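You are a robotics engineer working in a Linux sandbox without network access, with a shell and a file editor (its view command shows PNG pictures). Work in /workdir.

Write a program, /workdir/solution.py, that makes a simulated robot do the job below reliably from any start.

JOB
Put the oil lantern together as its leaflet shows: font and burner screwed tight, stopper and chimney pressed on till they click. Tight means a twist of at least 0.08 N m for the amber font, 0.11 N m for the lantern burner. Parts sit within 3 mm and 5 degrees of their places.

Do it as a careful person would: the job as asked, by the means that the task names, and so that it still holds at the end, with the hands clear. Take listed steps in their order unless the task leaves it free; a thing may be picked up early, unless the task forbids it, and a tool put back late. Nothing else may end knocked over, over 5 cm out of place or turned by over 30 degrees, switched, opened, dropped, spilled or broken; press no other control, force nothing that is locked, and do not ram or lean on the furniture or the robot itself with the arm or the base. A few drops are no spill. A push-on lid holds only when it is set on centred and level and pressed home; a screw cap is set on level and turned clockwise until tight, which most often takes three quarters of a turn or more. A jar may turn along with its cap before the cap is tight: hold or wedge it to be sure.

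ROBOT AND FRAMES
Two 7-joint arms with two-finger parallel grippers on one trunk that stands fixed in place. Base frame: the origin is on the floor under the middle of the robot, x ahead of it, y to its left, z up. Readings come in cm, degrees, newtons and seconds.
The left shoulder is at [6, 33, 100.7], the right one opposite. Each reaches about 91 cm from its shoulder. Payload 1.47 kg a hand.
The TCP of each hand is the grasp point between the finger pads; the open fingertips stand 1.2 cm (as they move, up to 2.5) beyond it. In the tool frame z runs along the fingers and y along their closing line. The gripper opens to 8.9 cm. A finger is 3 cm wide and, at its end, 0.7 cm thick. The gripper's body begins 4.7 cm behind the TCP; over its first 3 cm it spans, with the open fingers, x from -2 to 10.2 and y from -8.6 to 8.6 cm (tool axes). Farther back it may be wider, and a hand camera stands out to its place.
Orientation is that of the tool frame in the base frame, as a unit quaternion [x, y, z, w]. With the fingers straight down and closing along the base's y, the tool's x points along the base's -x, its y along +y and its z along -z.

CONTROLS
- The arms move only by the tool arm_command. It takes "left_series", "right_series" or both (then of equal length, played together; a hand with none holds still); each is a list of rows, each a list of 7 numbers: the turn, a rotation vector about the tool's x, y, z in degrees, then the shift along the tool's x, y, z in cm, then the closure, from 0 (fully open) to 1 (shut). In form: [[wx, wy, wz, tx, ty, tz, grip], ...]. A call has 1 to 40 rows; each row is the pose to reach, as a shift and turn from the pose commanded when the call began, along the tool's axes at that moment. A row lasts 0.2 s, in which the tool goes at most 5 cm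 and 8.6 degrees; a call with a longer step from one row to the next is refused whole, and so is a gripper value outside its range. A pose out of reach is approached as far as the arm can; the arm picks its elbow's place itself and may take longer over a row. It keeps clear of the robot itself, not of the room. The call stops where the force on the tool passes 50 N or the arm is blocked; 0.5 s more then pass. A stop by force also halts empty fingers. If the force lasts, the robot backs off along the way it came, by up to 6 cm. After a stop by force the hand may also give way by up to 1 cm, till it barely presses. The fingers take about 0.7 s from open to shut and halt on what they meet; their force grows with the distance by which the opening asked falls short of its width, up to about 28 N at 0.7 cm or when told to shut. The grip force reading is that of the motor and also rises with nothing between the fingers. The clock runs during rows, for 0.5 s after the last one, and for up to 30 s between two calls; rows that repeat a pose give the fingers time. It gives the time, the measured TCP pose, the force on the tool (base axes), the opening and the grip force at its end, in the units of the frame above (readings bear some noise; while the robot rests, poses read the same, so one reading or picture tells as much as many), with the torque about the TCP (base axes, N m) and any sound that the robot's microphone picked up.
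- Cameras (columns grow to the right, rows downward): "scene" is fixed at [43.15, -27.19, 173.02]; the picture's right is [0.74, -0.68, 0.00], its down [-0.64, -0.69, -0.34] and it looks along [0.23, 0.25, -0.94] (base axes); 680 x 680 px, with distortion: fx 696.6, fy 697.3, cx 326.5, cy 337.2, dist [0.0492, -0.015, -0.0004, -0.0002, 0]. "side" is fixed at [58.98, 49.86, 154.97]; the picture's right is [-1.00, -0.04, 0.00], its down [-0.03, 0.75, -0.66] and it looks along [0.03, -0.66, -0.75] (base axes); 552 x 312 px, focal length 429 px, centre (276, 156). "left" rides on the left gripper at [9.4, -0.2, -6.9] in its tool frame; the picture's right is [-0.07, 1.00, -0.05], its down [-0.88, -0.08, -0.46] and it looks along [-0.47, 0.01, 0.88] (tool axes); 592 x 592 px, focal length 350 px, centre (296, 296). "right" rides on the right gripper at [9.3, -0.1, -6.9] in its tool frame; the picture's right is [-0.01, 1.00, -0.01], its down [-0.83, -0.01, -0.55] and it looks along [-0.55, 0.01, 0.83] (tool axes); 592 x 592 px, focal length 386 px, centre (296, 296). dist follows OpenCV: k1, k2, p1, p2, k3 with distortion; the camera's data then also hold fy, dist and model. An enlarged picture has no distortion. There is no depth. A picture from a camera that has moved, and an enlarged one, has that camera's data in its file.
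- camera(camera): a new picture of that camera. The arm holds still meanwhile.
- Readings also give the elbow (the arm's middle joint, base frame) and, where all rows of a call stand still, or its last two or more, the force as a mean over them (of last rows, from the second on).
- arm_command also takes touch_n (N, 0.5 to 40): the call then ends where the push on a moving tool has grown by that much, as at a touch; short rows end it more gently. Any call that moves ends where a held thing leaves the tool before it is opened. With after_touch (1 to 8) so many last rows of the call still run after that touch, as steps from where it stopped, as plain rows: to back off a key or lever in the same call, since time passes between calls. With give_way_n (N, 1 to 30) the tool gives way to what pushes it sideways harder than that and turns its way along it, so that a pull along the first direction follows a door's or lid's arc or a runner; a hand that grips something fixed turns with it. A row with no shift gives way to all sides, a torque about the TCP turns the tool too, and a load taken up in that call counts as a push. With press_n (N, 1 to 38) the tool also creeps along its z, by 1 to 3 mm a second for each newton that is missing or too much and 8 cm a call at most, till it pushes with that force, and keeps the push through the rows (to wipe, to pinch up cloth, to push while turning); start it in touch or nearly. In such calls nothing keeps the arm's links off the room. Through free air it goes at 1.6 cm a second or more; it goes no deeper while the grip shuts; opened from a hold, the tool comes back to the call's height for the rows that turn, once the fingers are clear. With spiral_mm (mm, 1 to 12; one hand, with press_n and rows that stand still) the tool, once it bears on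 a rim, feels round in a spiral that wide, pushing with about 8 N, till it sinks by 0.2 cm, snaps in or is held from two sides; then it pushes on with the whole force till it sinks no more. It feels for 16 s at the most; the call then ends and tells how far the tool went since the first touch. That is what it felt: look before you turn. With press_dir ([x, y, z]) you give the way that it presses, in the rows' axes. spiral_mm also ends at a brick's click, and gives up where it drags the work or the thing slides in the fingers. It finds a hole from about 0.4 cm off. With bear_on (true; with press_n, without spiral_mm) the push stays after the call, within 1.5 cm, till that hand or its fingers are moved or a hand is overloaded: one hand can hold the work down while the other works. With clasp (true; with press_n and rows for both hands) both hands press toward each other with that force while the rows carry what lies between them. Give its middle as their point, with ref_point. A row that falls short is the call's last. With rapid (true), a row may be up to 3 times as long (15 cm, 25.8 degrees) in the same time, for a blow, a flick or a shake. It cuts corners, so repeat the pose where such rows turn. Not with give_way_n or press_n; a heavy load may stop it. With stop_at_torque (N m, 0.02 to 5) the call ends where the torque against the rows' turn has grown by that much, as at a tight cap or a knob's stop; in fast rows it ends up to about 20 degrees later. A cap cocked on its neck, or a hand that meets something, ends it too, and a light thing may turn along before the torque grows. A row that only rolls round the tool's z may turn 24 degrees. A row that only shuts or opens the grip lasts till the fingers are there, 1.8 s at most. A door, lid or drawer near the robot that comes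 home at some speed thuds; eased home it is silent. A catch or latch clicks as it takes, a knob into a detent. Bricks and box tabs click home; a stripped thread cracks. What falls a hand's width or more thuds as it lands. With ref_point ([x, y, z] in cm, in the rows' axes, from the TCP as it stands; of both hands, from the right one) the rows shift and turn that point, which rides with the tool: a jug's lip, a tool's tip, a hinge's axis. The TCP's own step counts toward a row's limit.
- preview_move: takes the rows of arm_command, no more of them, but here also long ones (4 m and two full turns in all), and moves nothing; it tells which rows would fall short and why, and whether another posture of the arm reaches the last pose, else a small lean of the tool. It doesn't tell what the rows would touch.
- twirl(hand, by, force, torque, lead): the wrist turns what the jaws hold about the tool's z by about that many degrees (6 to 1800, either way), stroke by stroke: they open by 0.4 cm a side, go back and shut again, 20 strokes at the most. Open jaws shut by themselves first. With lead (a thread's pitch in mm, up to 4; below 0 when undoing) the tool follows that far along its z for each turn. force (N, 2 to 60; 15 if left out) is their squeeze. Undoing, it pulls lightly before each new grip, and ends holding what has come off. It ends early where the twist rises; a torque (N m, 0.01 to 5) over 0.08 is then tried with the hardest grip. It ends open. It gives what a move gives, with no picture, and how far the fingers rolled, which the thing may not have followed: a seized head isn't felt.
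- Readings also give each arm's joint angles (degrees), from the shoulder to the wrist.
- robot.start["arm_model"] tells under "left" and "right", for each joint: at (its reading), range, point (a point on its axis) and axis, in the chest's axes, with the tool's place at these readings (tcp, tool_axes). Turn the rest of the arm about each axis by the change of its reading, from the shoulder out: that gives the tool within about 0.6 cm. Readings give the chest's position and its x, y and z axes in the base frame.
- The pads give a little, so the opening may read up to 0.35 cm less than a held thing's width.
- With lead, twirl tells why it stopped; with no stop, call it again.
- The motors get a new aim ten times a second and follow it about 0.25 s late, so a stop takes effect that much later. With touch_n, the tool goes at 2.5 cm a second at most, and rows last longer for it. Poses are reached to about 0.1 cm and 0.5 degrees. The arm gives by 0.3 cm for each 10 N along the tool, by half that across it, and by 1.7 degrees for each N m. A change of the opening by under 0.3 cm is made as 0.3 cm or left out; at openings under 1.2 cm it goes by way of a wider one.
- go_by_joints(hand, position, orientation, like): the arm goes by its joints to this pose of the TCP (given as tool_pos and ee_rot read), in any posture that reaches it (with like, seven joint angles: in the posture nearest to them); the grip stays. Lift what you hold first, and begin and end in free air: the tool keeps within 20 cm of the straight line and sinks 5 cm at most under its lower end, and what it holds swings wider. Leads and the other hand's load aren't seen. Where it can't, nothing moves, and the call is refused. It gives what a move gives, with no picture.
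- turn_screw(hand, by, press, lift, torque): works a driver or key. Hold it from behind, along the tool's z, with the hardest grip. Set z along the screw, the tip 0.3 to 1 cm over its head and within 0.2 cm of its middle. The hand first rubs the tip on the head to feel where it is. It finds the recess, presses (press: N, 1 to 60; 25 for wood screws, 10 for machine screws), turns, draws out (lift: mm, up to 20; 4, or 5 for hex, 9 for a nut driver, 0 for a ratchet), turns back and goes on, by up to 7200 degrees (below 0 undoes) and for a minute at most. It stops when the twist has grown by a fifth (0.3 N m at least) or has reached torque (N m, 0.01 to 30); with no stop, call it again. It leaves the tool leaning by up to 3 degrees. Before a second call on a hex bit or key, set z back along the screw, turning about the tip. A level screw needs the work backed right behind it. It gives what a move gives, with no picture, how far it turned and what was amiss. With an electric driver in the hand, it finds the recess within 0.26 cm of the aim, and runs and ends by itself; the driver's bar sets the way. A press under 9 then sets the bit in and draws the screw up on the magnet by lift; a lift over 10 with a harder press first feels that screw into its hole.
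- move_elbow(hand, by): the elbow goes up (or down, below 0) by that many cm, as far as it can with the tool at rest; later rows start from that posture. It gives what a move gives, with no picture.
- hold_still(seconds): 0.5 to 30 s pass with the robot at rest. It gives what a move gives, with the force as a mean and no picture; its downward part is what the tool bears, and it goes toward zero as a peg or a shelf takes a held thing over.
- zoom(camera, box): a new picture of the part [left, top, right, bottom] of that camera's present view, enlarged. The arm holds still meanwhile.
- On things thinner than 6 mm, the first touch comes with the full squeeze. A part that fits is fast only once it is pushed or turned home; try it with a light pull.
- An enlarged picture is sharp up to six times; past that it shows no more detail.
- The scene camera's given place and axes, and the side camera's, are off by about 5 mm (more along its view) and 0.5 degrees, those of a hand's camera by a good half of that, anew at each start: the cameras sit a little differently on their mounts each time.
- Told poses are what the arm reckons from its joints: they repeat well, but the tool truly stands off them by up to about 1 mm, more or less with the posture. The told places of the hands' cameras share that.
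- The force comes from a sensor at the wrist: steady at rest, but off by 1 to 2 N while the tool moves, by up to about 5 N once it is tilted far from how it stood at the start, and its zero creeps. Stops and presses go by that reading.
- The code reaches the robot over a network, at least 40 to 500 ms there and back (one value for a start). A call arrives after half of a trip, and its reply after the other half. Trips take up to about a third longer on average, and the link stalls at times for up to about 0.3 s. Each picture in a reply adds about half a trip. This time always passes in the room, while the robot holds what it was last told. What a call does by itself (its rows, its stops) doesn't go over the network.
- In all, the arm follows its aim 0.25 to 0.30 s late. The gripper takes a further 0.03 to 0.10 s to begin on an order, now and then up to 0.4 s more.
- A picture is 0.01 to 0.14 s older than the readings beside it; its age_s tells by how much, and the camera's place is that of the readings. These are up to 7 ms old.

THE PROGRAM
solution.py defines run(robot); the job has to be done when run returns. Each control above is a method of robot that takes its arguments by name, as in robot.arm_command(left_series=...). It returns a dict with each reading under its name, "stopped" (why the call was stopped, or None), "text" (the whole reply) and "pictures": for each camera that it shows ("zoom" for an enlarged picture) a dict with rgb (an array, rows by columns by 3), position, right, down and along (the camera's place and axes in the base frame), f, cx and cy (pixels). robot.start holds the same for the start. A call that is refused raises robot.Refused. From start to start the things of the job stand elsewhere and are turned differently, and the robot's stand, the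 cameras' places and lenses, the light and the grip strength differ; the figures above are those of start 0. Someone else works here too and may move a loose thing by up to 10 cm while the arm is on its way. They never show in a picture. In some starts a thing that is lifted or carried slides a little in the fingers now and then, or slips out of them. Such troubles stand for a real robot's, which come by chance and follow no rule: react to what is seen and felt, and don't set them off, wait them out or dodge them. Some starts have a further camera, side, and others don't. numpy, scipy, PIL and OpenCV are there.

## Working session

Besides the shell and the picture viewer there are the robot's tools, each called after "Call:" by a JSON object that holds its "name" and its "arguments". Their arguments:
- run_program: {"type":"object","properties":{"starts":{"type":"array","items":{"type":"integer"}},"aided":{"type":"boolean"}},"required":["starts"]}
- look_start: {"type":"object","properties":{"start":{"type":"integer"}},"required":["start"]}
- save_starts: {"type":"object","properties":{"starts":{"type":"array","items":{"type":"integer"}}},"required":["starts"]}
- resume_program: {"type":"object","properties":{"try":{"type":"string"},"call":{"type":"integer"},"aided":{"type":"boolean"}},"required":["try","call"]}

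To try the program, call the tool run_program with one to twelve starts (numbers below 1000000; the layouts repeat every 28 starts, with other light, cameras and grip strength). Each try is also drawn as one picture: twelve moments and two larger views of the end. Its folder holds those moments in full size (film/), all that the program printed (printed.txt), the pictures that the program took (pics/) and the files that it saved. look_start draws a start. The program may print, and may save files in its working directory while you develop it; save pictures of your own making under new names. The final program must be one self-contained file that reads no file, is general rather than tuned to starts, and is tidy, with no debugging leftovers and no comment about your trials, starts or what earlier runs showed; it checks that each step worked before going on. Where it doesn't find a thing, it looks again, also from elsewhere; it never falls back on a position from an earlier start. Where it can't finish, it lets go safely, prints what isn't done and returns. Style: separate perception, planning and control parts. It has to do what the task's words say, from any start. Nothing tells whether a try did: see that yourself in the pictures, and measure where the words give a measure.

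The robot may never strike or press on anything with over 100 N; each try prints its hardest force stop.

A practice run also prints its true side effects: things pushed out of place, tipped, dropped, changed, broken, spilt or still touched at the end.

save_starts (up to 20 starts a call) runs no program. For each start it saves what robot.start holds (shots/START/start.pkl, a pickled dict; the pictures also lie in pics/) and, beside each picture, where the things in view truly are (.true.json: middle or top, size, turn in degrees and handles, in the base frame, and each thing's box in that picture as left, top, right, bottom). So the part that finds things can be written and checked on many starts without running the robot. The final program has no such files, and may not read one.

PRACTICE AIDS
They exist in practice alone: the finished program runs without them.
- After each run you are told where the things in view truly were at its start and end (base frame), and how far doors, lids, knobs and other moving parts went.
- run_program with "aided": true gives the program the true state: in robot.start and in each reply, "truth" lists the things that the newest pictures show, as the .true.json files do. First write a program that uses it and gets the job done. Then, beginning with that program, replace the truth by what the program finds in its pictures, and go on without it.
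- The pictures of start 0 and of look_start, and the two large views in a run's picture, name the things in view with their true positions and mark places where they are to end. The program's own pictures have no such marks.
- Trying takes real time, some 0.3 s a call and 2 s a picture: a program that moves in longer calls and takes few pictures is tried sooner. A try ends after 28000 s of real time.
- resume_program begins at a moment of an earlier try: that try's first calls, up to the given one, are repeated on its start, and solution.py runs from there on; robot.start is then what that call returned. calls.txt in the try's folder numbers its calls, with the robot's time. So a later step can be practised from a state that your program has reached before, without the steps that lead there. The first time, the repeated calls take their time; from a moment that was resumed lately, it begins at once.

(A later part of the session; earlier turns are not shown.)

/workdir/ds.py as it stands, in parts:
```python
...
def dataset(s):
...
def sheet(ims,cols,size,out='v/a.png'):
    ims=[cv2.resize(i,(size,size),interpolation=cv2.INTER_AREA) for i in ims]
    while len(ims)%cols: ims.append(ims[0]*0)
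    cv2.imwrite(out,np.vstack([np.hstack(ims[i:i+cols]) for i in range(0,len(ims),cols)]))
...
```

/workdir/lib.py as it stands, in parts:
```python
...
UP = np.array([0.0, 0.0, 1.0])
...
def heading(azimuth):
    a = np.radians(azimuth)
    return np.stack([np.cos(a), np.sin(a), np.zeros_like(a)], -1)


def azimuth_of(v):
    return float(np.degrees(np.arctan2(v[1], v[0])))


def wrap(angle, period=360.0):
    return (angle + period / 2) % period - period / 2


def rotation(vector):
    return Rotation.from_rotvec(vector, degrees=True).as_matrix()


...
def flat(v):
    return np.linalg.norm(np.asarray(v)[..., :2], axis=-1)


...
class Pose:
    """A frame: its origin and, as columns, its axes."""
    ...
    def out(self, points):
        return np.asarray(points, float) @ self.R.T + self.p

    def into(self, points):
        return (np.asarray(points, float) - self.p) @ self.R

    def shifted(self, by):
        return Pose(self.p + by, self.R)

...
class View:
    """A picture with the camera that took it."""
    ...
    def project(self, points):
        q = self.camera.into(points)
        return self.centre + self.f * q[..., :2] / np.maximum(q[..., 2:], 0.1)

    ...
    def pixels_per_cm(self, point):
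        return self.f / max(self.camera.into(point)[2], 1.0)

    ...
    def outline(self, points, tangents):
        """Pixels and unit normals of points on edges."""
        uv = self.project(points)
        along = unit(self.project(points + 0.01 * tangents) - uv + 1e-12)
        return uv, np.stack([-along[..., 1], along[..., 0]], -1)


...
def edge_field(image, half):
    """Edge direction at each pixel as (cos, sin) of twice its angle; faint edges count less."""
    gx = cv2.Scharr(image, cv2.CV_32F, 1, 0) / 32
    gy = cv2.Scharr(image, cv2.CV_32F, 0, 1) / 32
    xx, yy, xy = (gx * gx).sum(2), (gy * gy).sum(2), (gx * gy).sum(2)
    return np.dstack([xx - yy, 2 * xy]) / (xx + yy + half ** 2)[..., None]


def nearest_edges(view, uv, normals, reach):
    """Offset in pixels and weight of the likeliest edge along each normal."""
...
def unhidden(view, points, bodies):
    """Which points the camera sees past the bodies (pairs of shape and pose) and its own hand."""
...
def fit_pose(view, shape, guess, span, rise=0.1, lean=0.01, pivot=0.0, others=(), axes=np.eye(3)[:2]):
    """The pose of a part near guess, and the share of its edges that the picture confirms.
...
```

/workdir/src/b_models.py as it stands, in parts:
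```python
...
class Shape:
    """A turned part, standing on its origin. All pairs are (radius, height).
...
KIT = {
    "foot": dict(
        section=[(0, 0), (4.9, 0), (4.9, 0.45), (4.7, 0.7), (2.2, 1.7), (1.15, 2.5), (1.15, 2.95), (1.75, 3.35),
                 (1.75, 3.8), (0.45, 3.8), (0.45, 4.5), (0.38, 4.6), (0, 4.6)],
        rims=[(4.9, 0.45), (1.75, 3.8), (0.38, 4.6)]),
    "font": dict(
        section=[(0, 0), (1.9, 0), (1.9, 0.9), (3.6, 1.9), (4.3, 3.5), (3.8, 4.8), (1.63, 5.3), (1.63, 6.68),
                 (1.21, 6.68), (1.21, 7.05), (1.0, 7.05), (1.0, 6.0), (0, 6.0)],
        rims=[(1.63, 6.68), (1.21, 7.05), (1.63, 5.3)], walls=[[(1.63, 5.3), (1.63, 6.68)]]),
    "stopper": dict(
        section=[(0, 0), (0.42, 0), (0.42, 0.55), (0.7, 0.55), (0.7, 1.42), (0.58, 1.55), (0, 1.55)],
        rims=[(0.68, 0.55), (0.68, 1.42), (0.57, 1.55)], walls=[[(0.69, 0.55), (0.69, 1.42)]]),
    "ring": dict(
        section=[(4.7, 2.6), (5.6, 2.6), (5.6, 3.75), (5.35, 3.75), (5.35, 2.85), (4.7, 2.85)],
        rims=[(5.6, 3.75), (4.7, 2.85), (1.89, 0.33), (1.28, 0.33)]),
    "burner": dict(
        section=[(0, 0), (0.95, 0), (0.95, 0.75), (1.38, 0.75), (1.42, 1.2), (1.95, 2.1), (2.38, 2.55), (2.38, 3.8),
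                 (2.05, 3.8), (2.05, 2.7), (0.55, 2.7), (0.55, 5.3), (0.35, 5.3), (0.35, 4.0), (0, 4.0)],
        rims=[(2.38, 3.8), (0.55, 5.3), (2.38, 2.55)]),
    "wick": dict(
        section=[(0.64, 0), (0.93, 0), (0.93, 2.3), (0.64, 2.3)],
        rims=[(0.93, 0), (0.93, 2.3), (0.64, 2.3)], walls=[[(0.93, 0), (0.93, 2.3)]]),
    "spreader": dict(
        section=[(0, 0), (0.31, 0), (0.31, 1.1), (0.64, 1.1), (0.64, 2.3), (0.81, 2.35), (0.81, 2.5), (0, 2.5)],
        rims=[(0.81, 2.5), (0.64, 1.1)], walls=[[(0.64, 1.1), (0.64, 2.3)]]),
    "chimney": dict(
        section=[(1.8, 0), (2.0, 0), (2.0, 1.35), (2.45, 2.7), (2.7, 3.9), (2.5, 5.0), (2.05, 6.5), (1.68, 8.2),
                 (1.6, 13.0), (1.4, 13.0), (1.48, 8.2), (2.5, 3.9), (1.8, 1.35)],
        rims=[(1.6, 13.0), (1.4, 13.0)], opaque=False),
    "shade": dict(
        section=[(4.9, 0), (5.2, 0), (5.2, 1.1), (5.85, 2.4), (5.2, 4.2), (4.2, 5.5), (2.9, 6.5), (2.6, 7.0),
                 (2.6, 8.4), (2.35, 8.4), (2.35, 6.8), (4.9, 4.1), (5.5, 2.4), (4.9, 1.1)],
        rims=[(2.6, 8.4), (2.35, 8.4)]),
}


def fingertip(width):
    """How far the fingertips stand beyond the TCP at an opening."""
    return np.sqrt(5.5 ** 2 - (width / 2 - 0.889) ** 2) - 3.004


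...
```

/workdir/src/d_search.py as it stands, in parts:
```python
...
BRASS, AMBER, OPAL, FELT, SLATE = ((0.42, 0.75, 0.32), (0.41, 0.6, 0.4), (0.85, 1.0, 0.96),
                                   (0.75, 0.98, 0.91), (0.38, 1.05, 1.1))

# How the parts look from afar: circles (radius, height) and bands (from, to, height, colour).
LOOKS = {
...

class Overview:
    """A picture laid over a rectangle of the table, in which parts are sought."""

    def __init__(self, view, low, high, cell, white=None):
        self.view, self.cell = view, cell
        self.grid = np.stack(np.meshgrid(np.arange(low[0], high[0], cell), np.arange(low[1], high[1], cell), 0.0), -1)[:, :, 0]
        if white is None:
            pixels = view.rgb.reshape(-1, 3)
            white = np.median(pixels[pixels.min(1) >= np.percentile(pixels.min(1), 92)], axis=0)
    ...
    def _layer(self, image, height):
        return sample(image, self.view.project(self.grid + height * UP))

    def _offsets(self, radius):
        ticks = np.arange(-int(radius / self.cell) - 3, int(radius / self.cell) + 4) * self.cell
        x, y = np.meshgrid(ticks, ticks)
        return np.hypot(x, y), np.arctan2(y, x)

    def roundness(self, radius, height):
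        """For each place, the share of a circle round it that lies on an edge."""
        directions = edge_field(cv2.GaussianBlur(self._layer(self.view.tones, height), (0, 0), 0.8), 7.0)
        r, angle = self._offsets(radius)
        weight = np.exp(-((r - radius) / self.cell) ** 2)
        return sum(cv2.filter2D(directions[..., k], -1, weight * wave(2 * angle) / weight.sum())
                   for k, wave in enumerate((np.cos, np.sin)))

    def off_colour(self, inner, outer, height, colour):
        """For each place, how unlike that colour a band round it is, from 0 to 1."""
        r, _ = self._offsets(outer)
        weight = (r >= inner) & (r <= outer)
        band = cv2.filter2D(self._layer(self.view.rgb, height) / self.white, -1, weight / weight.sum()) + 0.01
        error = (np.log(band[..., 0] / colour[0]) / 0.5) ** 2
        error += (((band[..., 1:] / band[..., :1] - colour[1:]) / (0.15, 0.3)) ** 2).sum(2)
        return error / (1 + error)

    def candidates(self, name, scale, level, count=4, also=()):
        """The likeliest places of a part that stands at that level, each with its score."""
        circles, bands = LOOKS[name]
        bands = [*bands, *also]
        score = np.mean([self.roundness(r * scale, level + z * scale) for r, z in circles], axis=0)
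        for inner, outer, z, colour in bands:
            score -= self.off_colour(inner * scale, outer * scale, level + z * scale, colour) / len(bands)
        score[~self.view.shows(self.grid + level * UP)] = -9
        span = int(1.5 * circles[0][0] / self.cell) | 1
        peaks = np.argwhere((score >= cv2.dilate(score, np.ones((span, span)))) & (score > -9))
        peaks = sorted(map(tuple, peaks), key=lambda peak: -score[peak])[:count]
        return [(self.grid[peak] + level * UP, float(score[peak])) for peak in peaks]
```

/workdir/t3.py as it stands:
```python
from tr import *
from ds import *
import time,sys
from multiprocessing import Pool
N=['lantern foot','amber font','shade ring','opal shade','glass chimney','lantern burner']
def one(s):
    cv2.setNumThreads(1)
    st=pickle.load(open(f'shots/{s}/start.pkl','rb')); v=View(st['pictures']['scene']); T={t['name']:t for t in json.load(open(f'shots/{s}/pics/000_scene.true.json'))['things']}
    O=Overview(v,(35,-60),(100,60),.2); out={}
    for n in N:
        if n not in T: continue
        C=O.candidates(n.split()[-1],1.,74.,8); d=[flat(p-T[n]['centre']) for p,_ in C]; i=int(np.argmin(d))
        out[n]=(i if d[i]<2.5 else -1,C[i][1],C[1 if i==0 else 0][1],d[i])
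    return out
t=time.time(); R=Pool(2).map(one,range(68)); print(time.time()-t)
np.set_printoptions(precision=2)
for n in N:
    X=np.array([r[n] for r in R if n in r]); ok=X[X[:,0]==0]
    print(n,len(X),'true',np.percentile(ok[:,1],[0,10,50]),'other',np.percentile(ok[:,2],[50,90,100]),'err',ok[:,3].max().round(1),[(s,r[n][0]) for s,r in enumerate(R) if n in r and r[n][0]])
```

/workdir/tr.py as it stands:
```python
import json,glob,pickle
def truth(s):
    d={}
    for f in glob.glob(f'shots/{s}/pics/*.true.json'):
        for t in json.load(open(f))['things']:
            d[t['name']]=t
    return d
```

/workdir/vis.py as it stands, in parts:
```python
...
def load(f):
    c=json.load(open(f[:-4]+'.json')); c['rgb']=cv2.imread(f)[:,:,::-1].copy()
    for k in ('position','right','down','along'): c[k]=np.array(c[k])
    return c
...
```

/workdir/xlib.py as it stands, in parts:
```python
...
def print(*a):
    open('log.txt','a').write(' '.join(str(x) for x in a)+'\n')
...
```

```bash
cd /workdir && python3 - <<'E'
s=open('src/d_search.py').read()
a=s.index('# How the parts look'); b=s.index('class Overview')
s=s[:a]+'''# How the parts look from afar: circles as (radius, height, 1 if lighter inside, -1 if darker,
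# else 0) and bands as (inner radius, outer radius, height, colour).
LOOKS = {
    "foot": ([(4.9, 0.4, 0), (4.9, 0.4, -1), (1.75, 3.85, 0)], [(2.2, 4.5, 1.3, BRASS), (0, 2.0, 3.8, BRASS)]),
    "font": ([(4.35, 3.5, -1)], [(2.4, 3.2, 4.8, AMBER), (3.2, 4.0, 4.3, AMBER), (0, 1.5, 6.8, BRASS)]),
    "stopper": ([(0.7, 1.2, 0)], [(0, 0.45, 1.5, BRASS)]),
    "ring": ([(5.6, 3.2, 0), (4.7, 2.85, 0), (1.92, 0.3, 0), (1.29, 0.3, 0)], [(4.9, 5.4, 3.2, BRASS)]),
    "burner": ([(2.37, 3.4, 0)], [(0, 2.1, 3.3, BRASS)]),
    "wick": ([(0.93, 2.3, 1), (0.6, 2.3, -1)], [(0.65, 0.9, 2.3, FELT)]),
    "spreader": ([(0.81, 2.45, 0)], [(0, 0.55, 2.5, BRASS)]),
    "chimney": ([(1.72, 13.0, -1), (1.24, 13.0, 1)], []),
    "shade": ([(5.9, 2.4, 1), (2.33, 8.4, -1)], [(3.8, 5.3, 4.5, OPAL)]),
}


'''+s[b:]
a=s.index('    def roundness'); b=s.index('    def off_colour')
s=s[:a]+'''    def roundness(self, radius, height, lighter):
        """For each place, the share of a circle round it that lies on an edge."""
        layer = cv2.GaussianBlur(self._layer(self.view.tones, height), (0, 0), 0.8)
        r, angle = self._offsets(radius)
        weight = np.exp(-(1.4 * (r - radius) / self.cell) ** 2)

        def agreement(vectors, turns):
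            return sum(cv2.filter2D(vectors[..., k], -1, weight * wave(turns * angle) / weight.sum())
                       for k, wave in enumerate((np.cos, np.sin)))
        share = agreement(edge_field(layer, 7.0), 2)
        if lighter:
            slope = np.dstack(np.gradient(layer.mean(2))[::-1])
            share = np.minimum(share, -lighter * agreement(slope / np.hypot(flat(slope), 4.0)[..., None], 1))
        return share

'''+s[b:]
s=s.replace("[self.roundness(r * scale, level + z * scale) for r, z in circles]","[self.roundness(r * scale, level + z * scale, lighter) for r, z, lighter in circles]")
open('src/d_search.py','w').write(s)
E
./build; python3 t3.py
```

```text
37.12544393539429
lantern foot 68 true [0.23 0.35 0.5 ] other [0.19 0.33 0.44] err 1.8 [(2, 1), (10, 1), (33, 1), (47, 1), (53, 1), (54, 1), (58, 1), (61, 1), (66, 1)]
amber font 68 true [0.22 0.4  0.64] other [0.04 0.13 0.23] err 2.0 [(5, -1), (66, -1)]
shade ring 68 true [0.15 0.36 0.55] other [-0.19 -0.03  0.17] err 2.1 []
opal shade 68 true [0.21 0.68 0.84] other [0.22 0.33 0.49] err 2.1 []
glass chimney 68 true [0.56 0.69 0.76] other [0.44 0.59 0.67] err 2.0 [(7, 1), (27, -1), (34, 1), (44, 7), (55, -1), (57, 1), (65, -1)]
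lantern burner 68 true [0.31 0.45 0.61] other [0.3  0.37 0.41] err 2.5 [(21, 1), (41, 1), (63, 1)]
```

```bash
cd /workdir && cat > t4.py <<'E'
from ds import *
M,k=dataset(0); ims=[]; by={}
for m in M[3:]: by.setdefault(m['name'],[]).append(m)
for n,i in [('foot',1),('font',0),('font',1),('stopper',4),('burner',4),('wick',4),('spreader',4),('ring',1),('shade',1),('chimney',1)]:
    ims.append(by[n][i]['pic']['rgb'][:,:,::-1])
sheet(ims,5,380)
E
python3 t4.py
```

```text
(no output)
```

View /workdir/v/a.png

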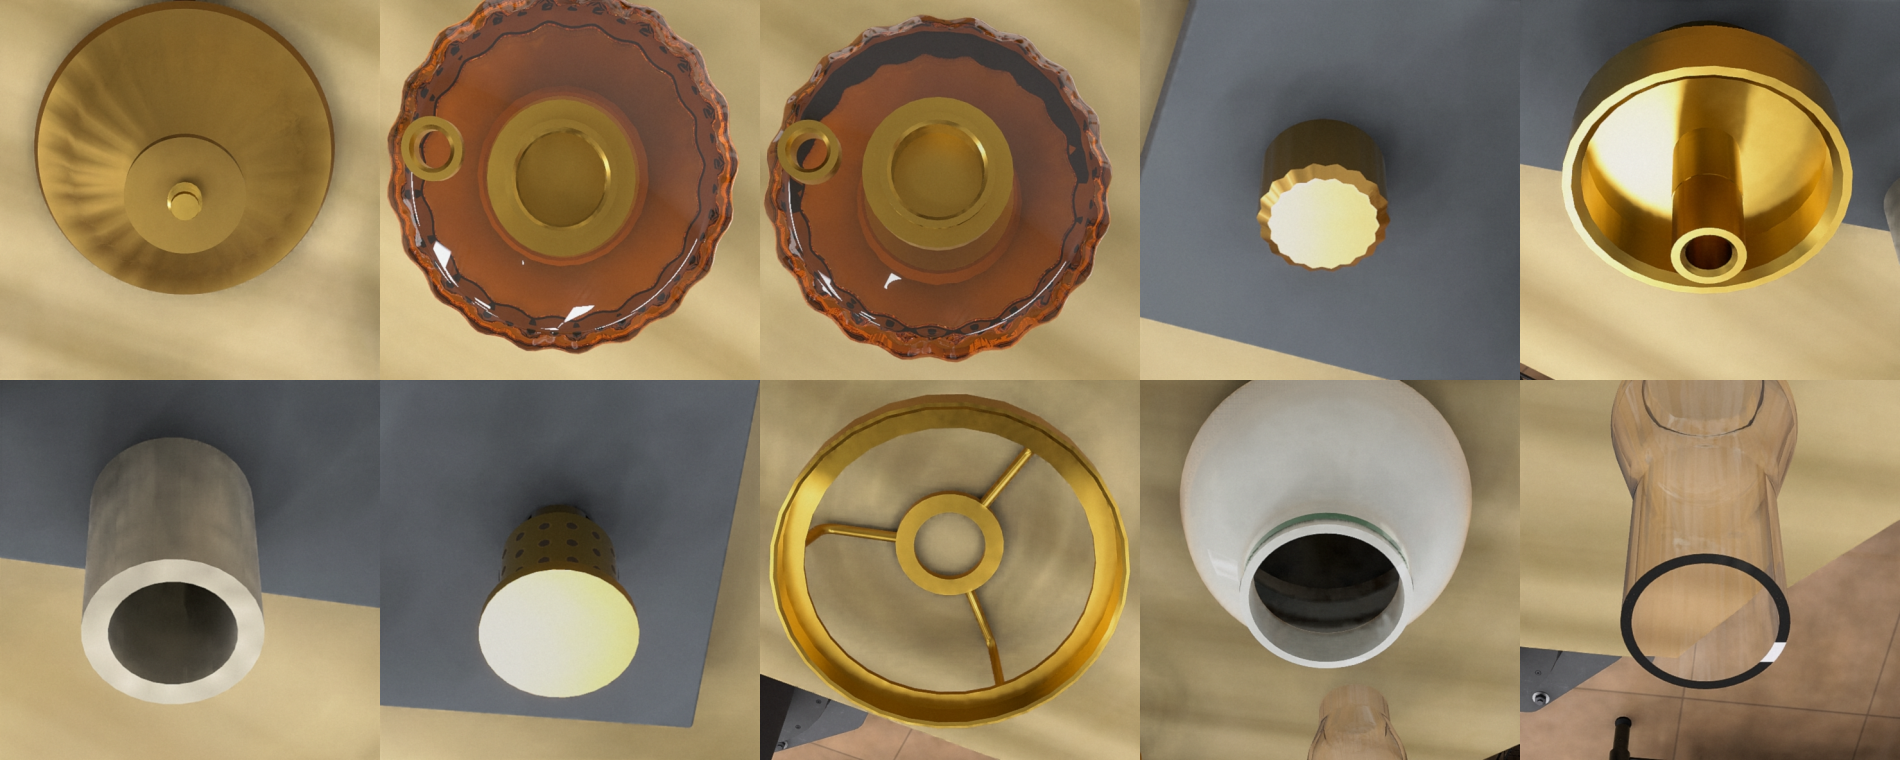

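```bash
cd /workdir && python3 - <<'E'
s=open('src/b_models.py').read()
a=s.index('KIT = {'); b=s.index('def fingertip')
s=s[:a]+'''KIT = {
    "foot": dict(
        section=[(0, 0), (4.9, 0), (4.9, 0.42), (4.72, 0.72), (2.2, 1.7), (1.15, 2.5), (1.15, 2.95), (1.74, 3.35),
                 (1.74, 3.82), (0.49, 3.82), (0.49, 4.4), (0.39, 4.6), (0, 4.6)],
        rims=[(4.9, 0), (4.9, 0.42), (4.72, 0.72), (1.74, 3.82), (0.39, 4.6)]),
    "font": dict(
        section=[(0, 0), (1.9, 0), (1.9, 0.9), (3.6, 1.9), (4.35, 3.5), (3.8, 4.8), (1.63, 5.3), (1.63, 6.7),
                 (1.21, 6.7), (1.21, 7.08), (1.06, 7.08), (0.98, 6.96), (0.98, 6.12), (0, 6.12)],
        rims=[(1.63, 6.7), (1.06, 7.08), (0.98, 6.96), (0.98, 6.12), (1.63, 5.3)], walls=[[(1.63, 5.3), (1.63, 6.7)]]),
    "stopper": dict(
        section=[(0, 0), (0.42, 0), (0.42, 0.55), (0.7, 0.55), (0.7, 1.42), (0.58, 1.55), (0, 1.55)],
        rims=[(0.68, 0.55), (0.68, 1.42), (0.57, 1.55)], walls=[[(0.69, 0.55), (0.69, 1.42)]]),
    "ring": dict(
        section=[(4.7, 2.57), (5.57, 2.57), (5.57, 3.74), (5.48, 3.74), (5.38, 3.62), (5.38, 2.84), (4.7, 2.84)],
        rims=[(5.57, 3.74), (5.48, 3.74), (5.38, 3.62), (5.38, 2.84), (4.7, 2.84), (5.57, 2.57), (1.93, 0.35), (1.29, 0.35)]),
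    "burner": dict(
        section=[(0, 0), (0.95, 0), (0.95, 0.75), (1.38, 0.75), (1.42, 1.2), (1.95, 2.1), (2.37, 2.44), (2.37, 3.76),
                 (2.21, 3.76), (2.06, 3.61), (2.06, 2.8), (0.56, 2.8), (0.56, 5.29), (0.43, 5.29), (0.35, 5.2),
                 (0.35, 4.0), (0, 4.0)],
        rims=[(2.37, 3.76), (2.21, 3.76), (2.06, 3.61), (0.56, 5.29), (0.43, 5.29), (0.35, 5.2), (2.37, 2.44), (2.06, 2.8)]),
    "wick": dict(
        section=[(0.64, 0), (0.93, 0), (0.93, 2.3), (0.64, 2.3)],
        rims=[(0.93, 0), (0.93, 2.3), (0.64, 2.3)], walls=[[(0.93, 0), (0.93, 2.3)]]),
    "spreader": dict(
        section=[(0, 0), (0.31, 0), (0.31, 1.1), (0.64, 1.1), (0.64, 2.3), (0.81, 2.35), (0.81, 2.5), (0, 2.5)],
        rims=[(0.81, 2.5), (0.64, 1.1)], walls=[[(0.64, 1.1), (0.64, 2.3)]]),
    "chimney": dict(
        section=[(1.8, 0), (2.0, 0), (2.0, 1.35), (2.45, 2.7), (2.7, 3.9), (2.5, 5.0), (2.05, 6.5), (1.68, 8.2),
                 (1.58, 13.0), (1.38, 13.0), (1.48, 8.2), (2.5, 3.9), (1.8, 1.35)],
        rims=[(1.58, 13.0), (1.38, 13.0)], opaque=False),
    "shade": dict(
        section=[(4.9, 0), (5.2, 0), (5.2, 1.1), (5.85, 2.4), (5.2, 4.2), (4.2, 5.5), (2.9, 6.5), (2.6, 7.0),
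                 (2.6, 8.4), (2.33, 8.4), (2.33, 6.8), (4.9, 4.1), (5.5, 2.4), (4.9, 1.1)],
        rims=[(2.6, 8.4), (2.33, 8.4)]),
}


'''+s[b:]
open('src/b_models.py','w').write(s)
E
./build; cat > ba.py <<'E'
from ds import *
from scipy.optimize import least_squares
from scipy.sparse import lil_matrix
CAL=pickle.load(open('cal0.pkl','rb'))
idx={}; x0=[]; sg=[]
def var(key,val,sig):
    if key not in idx:
        val=np.atleast_1d(val); idx[key]=np.arange(len(x0),len(x0)+len(val)); x0.extend(val); sg.extend(np.broadcast_to(sig,len(val)))
    return idx[key]
obs=[]
for s in (0,2,5,11):
    M,k=dataset(s); S={n:Shape(k,**KIT[n]) for n in KIT}; c=Pose(CAL[s][:3],rotation(CAL[s][3:])); zt=M[3]['true'].p[2]; q={}
    for i,m in enumerate(M[3:]):
        v=View(m['pic'],c); v.hand=(m['tool'],m['w']); n=m['name']
        pose,sh=fit_pose(v,S[n],m['true'].shifted([0,0,.1]),.4,rise=.05); q.setdefault(n,[]).append(round(sh,2))
        if sh<.3: continue
        ii=[var(('cam',s),np.zeros(6),[.3]*3+[.5]*3),var(('k',s),k,.002),var(('p',s,n,tuple(m['true'].p[:2].round(0))),[*pose.p[:2],0],[1,1,.02]),var(('zt',s),zt+.1,.3),var(('z',n),m['true'].p[2]-zt,.1 if m['true'].p[2]-zt>.2 else .001),var(('v',s,i),np.zeros(3),.015)]
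        obs.append((n,v,S[n],pose,np.concatenate(ii),[var(('rim',n,j),r,[.1,.05 if r[1] else .001]) for j,r in enumerate(KIT[n]['rims'])]))
    print(s,k,q)
x0=np.array(x0,float); sg=np.array(sg,float); x=x0.copy()
def pts(v,y,a):
    P=y[7:10]+(y[10]+y[11])*UP+y[12:15]+y[6]*(y[15]*heading(a)+y[16]*UP)
    return v.camera.out((v.camera@Pose(y[:3],rotation(y[3:6]))).into(P))
vis={}
for it,reach in enumerate((.07,.06,.05,.04,.03,.03,.03)):
    N=np.diag(sg**-2); b=(x0-x)/sg**2; st={}
    for o,(n,v,S,pose,ii,rims) in enumerate(obs):
        den=v.pixels_per_cm(pose.p)
        for j,r in enumerate(rims):
            I=np.r_[ii,r]; y=x[I]
            if (o,j) not in vis:
                a=np.arange(0,360,4.); vis[o,j]=a[unhidden(v,pose.out(S.rims[j,0]*heading(a)+S.rims[j,1]*UP),[(S,pose)])]
            a=vis[o,j]
            if len(a)<5: continue
            uv,nn=v.outline(pts(v,y,a),heading(a+90)); wd=max(2,reach*den); off,w=nearest_edges(v,uv,nn,wd)
            st.setdefault((n,j),[]).append((w*(abs(off)<max(1,.022*den))).mean())
            J=np.stack([((v.project(pts(v,y+d,a))-uv)*nn).sum(1)/1e-4 for d in np.eye(17)*1e-4],1)
            w=w/(1+(2.5*off/wd)**2)/(1+.03*den)**2
            N[np.ix_(I,I)]+=J.T@(J*w[:,None]); b[I]+=J.T@(w*off)
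    x+=np.linalg.solve(N,b)
for key,I in idx.items():
    if key[0] in('cam','k','zt','z'): print(key,x[I],x0[I] if len(I)==1 else '')
for n in KIT: print(n,[(*x[idx['rim',n,j]].round(3).tolist(),round(float(np.mean(st[n,j])),2)) for j in range(len(KIT[n]['rims']))])
pickle.dump({s:(Pose(CAL[s][:3],rotation(CAL[s][3:]))@Pose(x[idx['cam',s]][:3],rotation(x[idx['cam',s]][3:])),x[idx['k',s]][0],x[idx['zt',s]][0]) for s in CAL},open('cal1.pkl','wb'))
E
time python3 ba.py
```

```text
0 0.9986981646341877 {'foot': [0.94, 0.88, 0.83, 0.78], 'font': [0.73, 0.65, 0.81, 0.66], 'stopper': [0.55, 0.75, 0.65, 0.68, 0.79], 'burner': [0.89, 0.93, 0.85, 0.91, 0.91], 'wick': [0.97, 0.97, 0.94, 0.97, 0.97], 'spreader': [0.98, 0.85, 0.67, 0.69, 0.8], 'ring': [0.83, 0.88, 0.8, 0.87], 'shade': [0.41, 0.51, 0.42, 0.29], 'chimney': [1.0, 0.98, 0.97, 1.0]}
2 1.0314013384284832 {'foot': [0.91, 0.87, 0.85, 0.83], 'font': [0.79, 0.75, 0.84, 0.82], 'stopper': [0.62, 0.68, 0.59, 0.65, 0.76], 'burner': [0.87, 0.93, 0.9, 0.91, 0.92], 'wick': [0.96, 0.99, 0.99, 0.98, 0.99], 'spreader': [0.98, 0.82, 0.87, 0.72, 0.77], 'ring': [0.81, 0.92, 0.88, 0.88], 'shade': [0.4, 0.82, 0.74, 0.42], 'chimney': [1.0, 0.99, 0.98, 1.0]}
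5 1.0382918100560208 {'foot': [0.44, 0.47, 0.46, 0.39], 'font': [0.44, 0.55, 0.5, 0.51], 'stopper': [0.48, 0.66, 0.58, 0.61, 0.53], 'burner': [0.77, 0.86, 0.61, 0.72, 0.42], 'wick': [0.97, 0.99, 0.91, 0.96, 0.85], 'spreader': [0.99, 0.56, 0.62, 0.59, 0.53], 'ring': [0.75, 0.35, 0.42, 0.38], 'shade': [0.38, 0.63, 0.69, 0.53], 'chimney': [0.68, 0.45, 0.5, 0.47]}
11 1.0137742413272537 {'foot': [0.83, 0.78, 0.81, 0.83], 'font': [0.79, 0.85, 0.88, 0.83], 'stopper': [0.66, 0.82, 0.71, 0.71, 0.87], 'burner': [0.81, 0.77, 0.7, 0.76, 0.79], 'wick': [0.82, 0.77, 0.7, 0.79, 0.63], 'spreader': [0.98, 0.67, 0.67, 0.67, 0.73], 'ring': [0.83, 0.56, 0.49, 0.52], 'shade': [0.85, 0.91, 0.88, 0.91], 'chimney': [0.95, 0.56, 0.54, 0.56]}
('cam', 0) [ 0.029  0.016  0.018  0.035 -0.086  0.049] 
('k', 0) [0.997] [0.999]
('zt', 0) [73.83] [73.8]
('z', 'foot') [0.] [0.]
('z', 'font') [-0.] [0.]
('z', 'stopper') [0.555] [0.5]
('z', 'burner') [0.421] [0.4]
('z', 'wick') [1.088] [1.1]
('z', 'spreader') [0.412] [0.4]
('z', 'ring') [0.] [0.]
('z', 'shade') [-0.] [0.]
('z', 'chimney') [-0.] [0.]
('cam', 2) [ 0.033  0.019  0.023  0.061 -0.09  -0.025] 
('k', 2) [1.032] [1.031]
('zt', 2) [73.475] [73.5]
('cam', 5) [ 0.071  0.143  0.312  0.571 -0.291  0.355] 
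('k', 5) [1.038] [1.038]
('zt', 5) [74.941] [74.9]
('cam', 11) [-0.024 -0.12  -0.156 -0.357  0.109 -0.146] 
('k', 11) [1.014] [1.014]
('zt', 11) [73.922] [74.]
foot [(4.911, 0.0, 0.47), (4.907, 0.394, 0.96), (4.721, 0.757, 0.93), (1.737, 3.831, 0.76), (0.389, 4.588, 0.74)]
font [(1.639, 6.726, 0.74), (1.074, 7.071, 0.66), (0.996, 6.983, 0.75), (0.992, 5.973, 0.58), (1.644, 5.321, 0.79)]
stopper [(0.692, 0.537, 0.79), (0.695, 1.446, 0.88), (0.578, 1.555, 0.75)]
ring [(5.566, 3.73, 0.83), (5.466, 3.729, 0.82), (5.369, 3.624, 0.86), (5.37, 2.855, 0.69), (4.696, 2.851, 0.75), (5.557, 2.606, 0.74), (1.923, 0.359, 0.87), (1.278, 0.353, 0.9)]
burner [(2.358, 3.748, 0.89), (2.206, 3.75, 0.88), (2.063, 3.597, 0.89), (0.562, 5.292, 0.85), (0.428, 5.294, 0.86), (0.35, 5.209, 0.84), (2.352, 2.482, 0.81), (2.063, 2.783, 0.7)]
wick [(0.919, 0.0, 0.88), (0.916, 2.299, 0.98), (0.646, 2.302, 1.0)]
spreader [(0.82, 2.482, 0.99), (0.622, 1.117, 0.81)]
chimney [(1.585, 12.97, 0.93), (1.377, 12.972, 0.93)]
shade [(2.647, 8.387, 0.75), (2.366, 8.395, 0.99)]
real	0m15.905s
user	0m13.397s
sys	0m2.690s
```

```bash
cd /workdir && cat > t4.py <<'E'
from ds import *
from tr import *
np.set_printoptions(precision=7)
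for s in (0,2):
    M,k=dataset(s)
    m=M[5]; print(m['pos'],m['rot'],{k:v for k,v in m['pic'].items() if k!='rgb'})
    for m in M[3::8]: print(m['tag'],m['joints'])
st=pickle.load(open('shots/0/start.pkl','rb')); print([k for k in st]); print({k:v for k,v in st['pictures']['right'].items() if k!='rgb'})
print(st['arm_model']['right'])
o=[]
for s in range(28):
    d=truth(s); a=azimuth_of(np.array(d['flame spreader']['centre'])-d['filler stopper']['centre']); o.append(round(wrap(d['lantern burner']['yaw']-a)))
    st=pickle.load(open(f'shots/{s}/start.pkl','rb'))
    if s in(2,16,27,8): print(s,st['chest position'],st['left_tool_pos'],st['left_joint angles'],st['right_tool_pos'],st['right_joint angles'])
print(o)
E
python3 t4.py; grep -h -i "twirl\|snap\|touch" runs/0{06,07,08,09}*/log.txt | cut -c1-420 | head -12
```

```text
[73.56, -12.38, 89.55] [0.619, 0.783, 0.042, -0.05] {'position': array([71.55, -4.28, 97.63]), 'right': array([0.9748, 0.2228, 0.0155]), 'down': array([ 0.1934, -0.8768,  0.4404]), 'along': array([ 0.1117, -0.4263, -0.8977]), 'f': 1132.0, 'cx': 301.9, 'cy': 474.8, 'age_s': 0.035}
lantern foot [6.3, 22.8, 13.9, 98.1, -7.5, 44.8, 4.8]
filler stopper [25.2, 16.5, 17.5, 107.4, -7.1, 42.0, 4.6]
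lantern burner [36.4, 41.9, 1.1, 68.4, -0.7, 69.7, 85.3]
flame spreader [18.5, 40.2, 15.7, 74.4, -10.9, 67.0, 5.9]
opal shade [0.6, 15.2, 6.2, 108.1, -2.5, 42.1, 1.6]
[67.34, -4.08, 88.85] [0.984, 0.094, 0.149, -0.011] {'position': array([73.59, -2.59, 97.93]), 'right': array([ 0.1212, -0.9925,  0.0124]), 'down': array([-0.9768, -0.117 ,  0.1799]), 'along': array([-0.1771, -0.0339, -0.9836]), 'f': 1121.1, 'cx': 291.4, 'cy': 375.0, 'age_s': 0.04}
lantern foot [22.9, 30.3, 7.9, 86.9, -5.4, 48.0, 3.2]
filler stopper [1.1, 21.7, 2.5, 100.0, -1.5, 43.0, 1.0]
lantern burner [-2.7, 46.6, 16.1, 62.4, -12.6, 72.6, -78.9]
flame spreader [11.0, 33.7, 3.5, 84.1, -1.9, 62.2, 1.0]
opal shade [26.3, 13.4, 24.4, 112.3, -8.8, 40.9, 6.1]
['stopped', 'text', 't', 'left_tool_pos', 'left_ee_rot', 'left_ft_force', 'left_moment', 'left_gripper_width', 'left_grasp_force', 'left_joint angles', 'left_elbow', 'right_tool_pos', 'right_ee_rot', 'right_ft_force', 'right_moment', 'right_gripper_width', 'right_grasp_force', 'right_joint angles', 'right_elbow', 'chest position', 'chest axes', 'pictures', 'arm_model']
{'position': array([ 30.83, -23.08, 113.83]), 'right': array([0.0023, 0.9999, 0.0154]), 'down': array([ 0.8305, -0.0105,  0.5569]), 'along': array([ 0.557 ,  0.0116, -0.8305]), 'f': 386.3, 'cx': 296.0, 'cy': 296.0, 'age_s': 0.041}
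{'at': [64.59, -31.7, -36.38, 122.81, -18.33, 83.73, -145.67], 'range': [[-175.0, 175.0], [-116.0, 118.0], [-175.0, 175.0], [-3.0, 181.0], [-175.0, 175.0], [-95.0, 178.0], [-175.0, 175.0]], 'point': [[6.0, -33.0, 0.0], [6.0, -33.0, 0.0], [-0.61, -46.91, 24.93], [3.75, -45.0, 27.15], [33.83, -27.27, 30.86], [33.83, -27.27, 30.86], [40.13, -22.95, 21.19]], 'axis': [[0.0, 0.0, 1.0], [-0.9032, 0.4292, 0.0], [-0.2255, -0.4747, 0.8508], [-0.5107, 0.8013, 0.3117], [0.8195, 0.5633, -0.1053], [-0.5665, 0.8241, -0.0012], [0.0039, 0.0012, -1.0]], 'slides': [False, False, False, False, False, False, False], 'tcp': [40.19, -22.93, 6.21], 'tool_axes': [[-1.0, -0.0031, -0.0039], [-0.0031, 1.0, 0.0012], [0.0039, 0.0012, -1.0]]}
2 [-0.02, 0.0, 100.7] [33.11, 62.48, 102.69] [-40.6, -15.1, -6.0, 122.7, -1.9, 72.4, 134.1] [43.94, -14.54, 102.5] [66.2, -13.8, -36.3, 118.8, -8.5, 72.5, -146.8]
8 [-0.01, 0.01, 100.72] [42.59, 18.33, 105.18] [72.7, -23.6, -42.1, 119.5, -15.9, 78.9, -143.5] [43.13, -16.77, 99.74] [66.7, -17.6, -38.7, 125.7, -11.7, 68.5, -146.5]
16 [0.01, 0.0, 100.7] [40.99, 52.49, 107.88] [-61.7, -17.4, 27.5, 114.2, 8.0, 81.5, 143.5] [40.31, -32.73, 103.34] [75.0, -52.4, -50.4, 128.2, -37.6, 91.1, -142.2]
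27 [0.01, -0.0, 100.69] [38.08, 9.27, 105.8] [49.2, -15.9, -11.0, 118.1, -3.1, 77.5, -140.7] [48.14, -35.89, 98.88] [89.3, -53.9, -68.2, 119.8, -48.6, 88.2, -144.5]
[0, 0, -2, 0, 8, -23, 0, 0, -1, 0, 0, 15, 0, 0, 34, 27, 0, -10, 9, 0, 0, -22, 0, 0, 0, 0, -1, 0]
twirl 105.8 [71.48, -19.02, 85.88] F [-0.4, 0.1, 0.1] M [-0.02, -0.07, 0.0] w 5.19 0.2 j7 113.0 | fingers rolled: 720.0 strokes: 5
twirl 141.3 [71.46, -18.89, 85.68] F [-0.7, -0.2, 0.0] M [0.03, -0.12, 0.0] w 5.25 0.0 j7 36.7 | fingers rolled: 334.0 strokes: 4 stopped: the twist at the wrist rose to the torque asked for
twirl 153.4 [71.44, -18.89, 85.68] F [-0.7, 0.0, -0.1] M [0.0, -0.12, 0.0] w 5.13 0.0 j7 37.4 | fingers rolled: 1.0 strokes: 2 stopped: the twist at the wrist rose to the torque asked for
press 197.1 [74.56, -17.77, 86.2] F [2.1, 1.6, 7.3] M [-0.01, -0.2, -0.02] w 1.41 28.1 j7 -4.4 | the right tool went since the first touch: [-0.08, 0.0, -0.02]
press 198.9 [74.59, -17.77, 86.1] F [-2.3, 0.0, 14.5] M [-0.05, 0.01, -0.01] w 1.41 28.3 j7 -5.1 | heard: snap
twirl 328.1 [71.53, -19.29, 89.71] F [-1.0, 0.3, 0.0] M [-0.05, -0.16, 0.0] w 7.29 0.0 j7 161.3 | fingers rolled: 1010.0 strokes: 7
```

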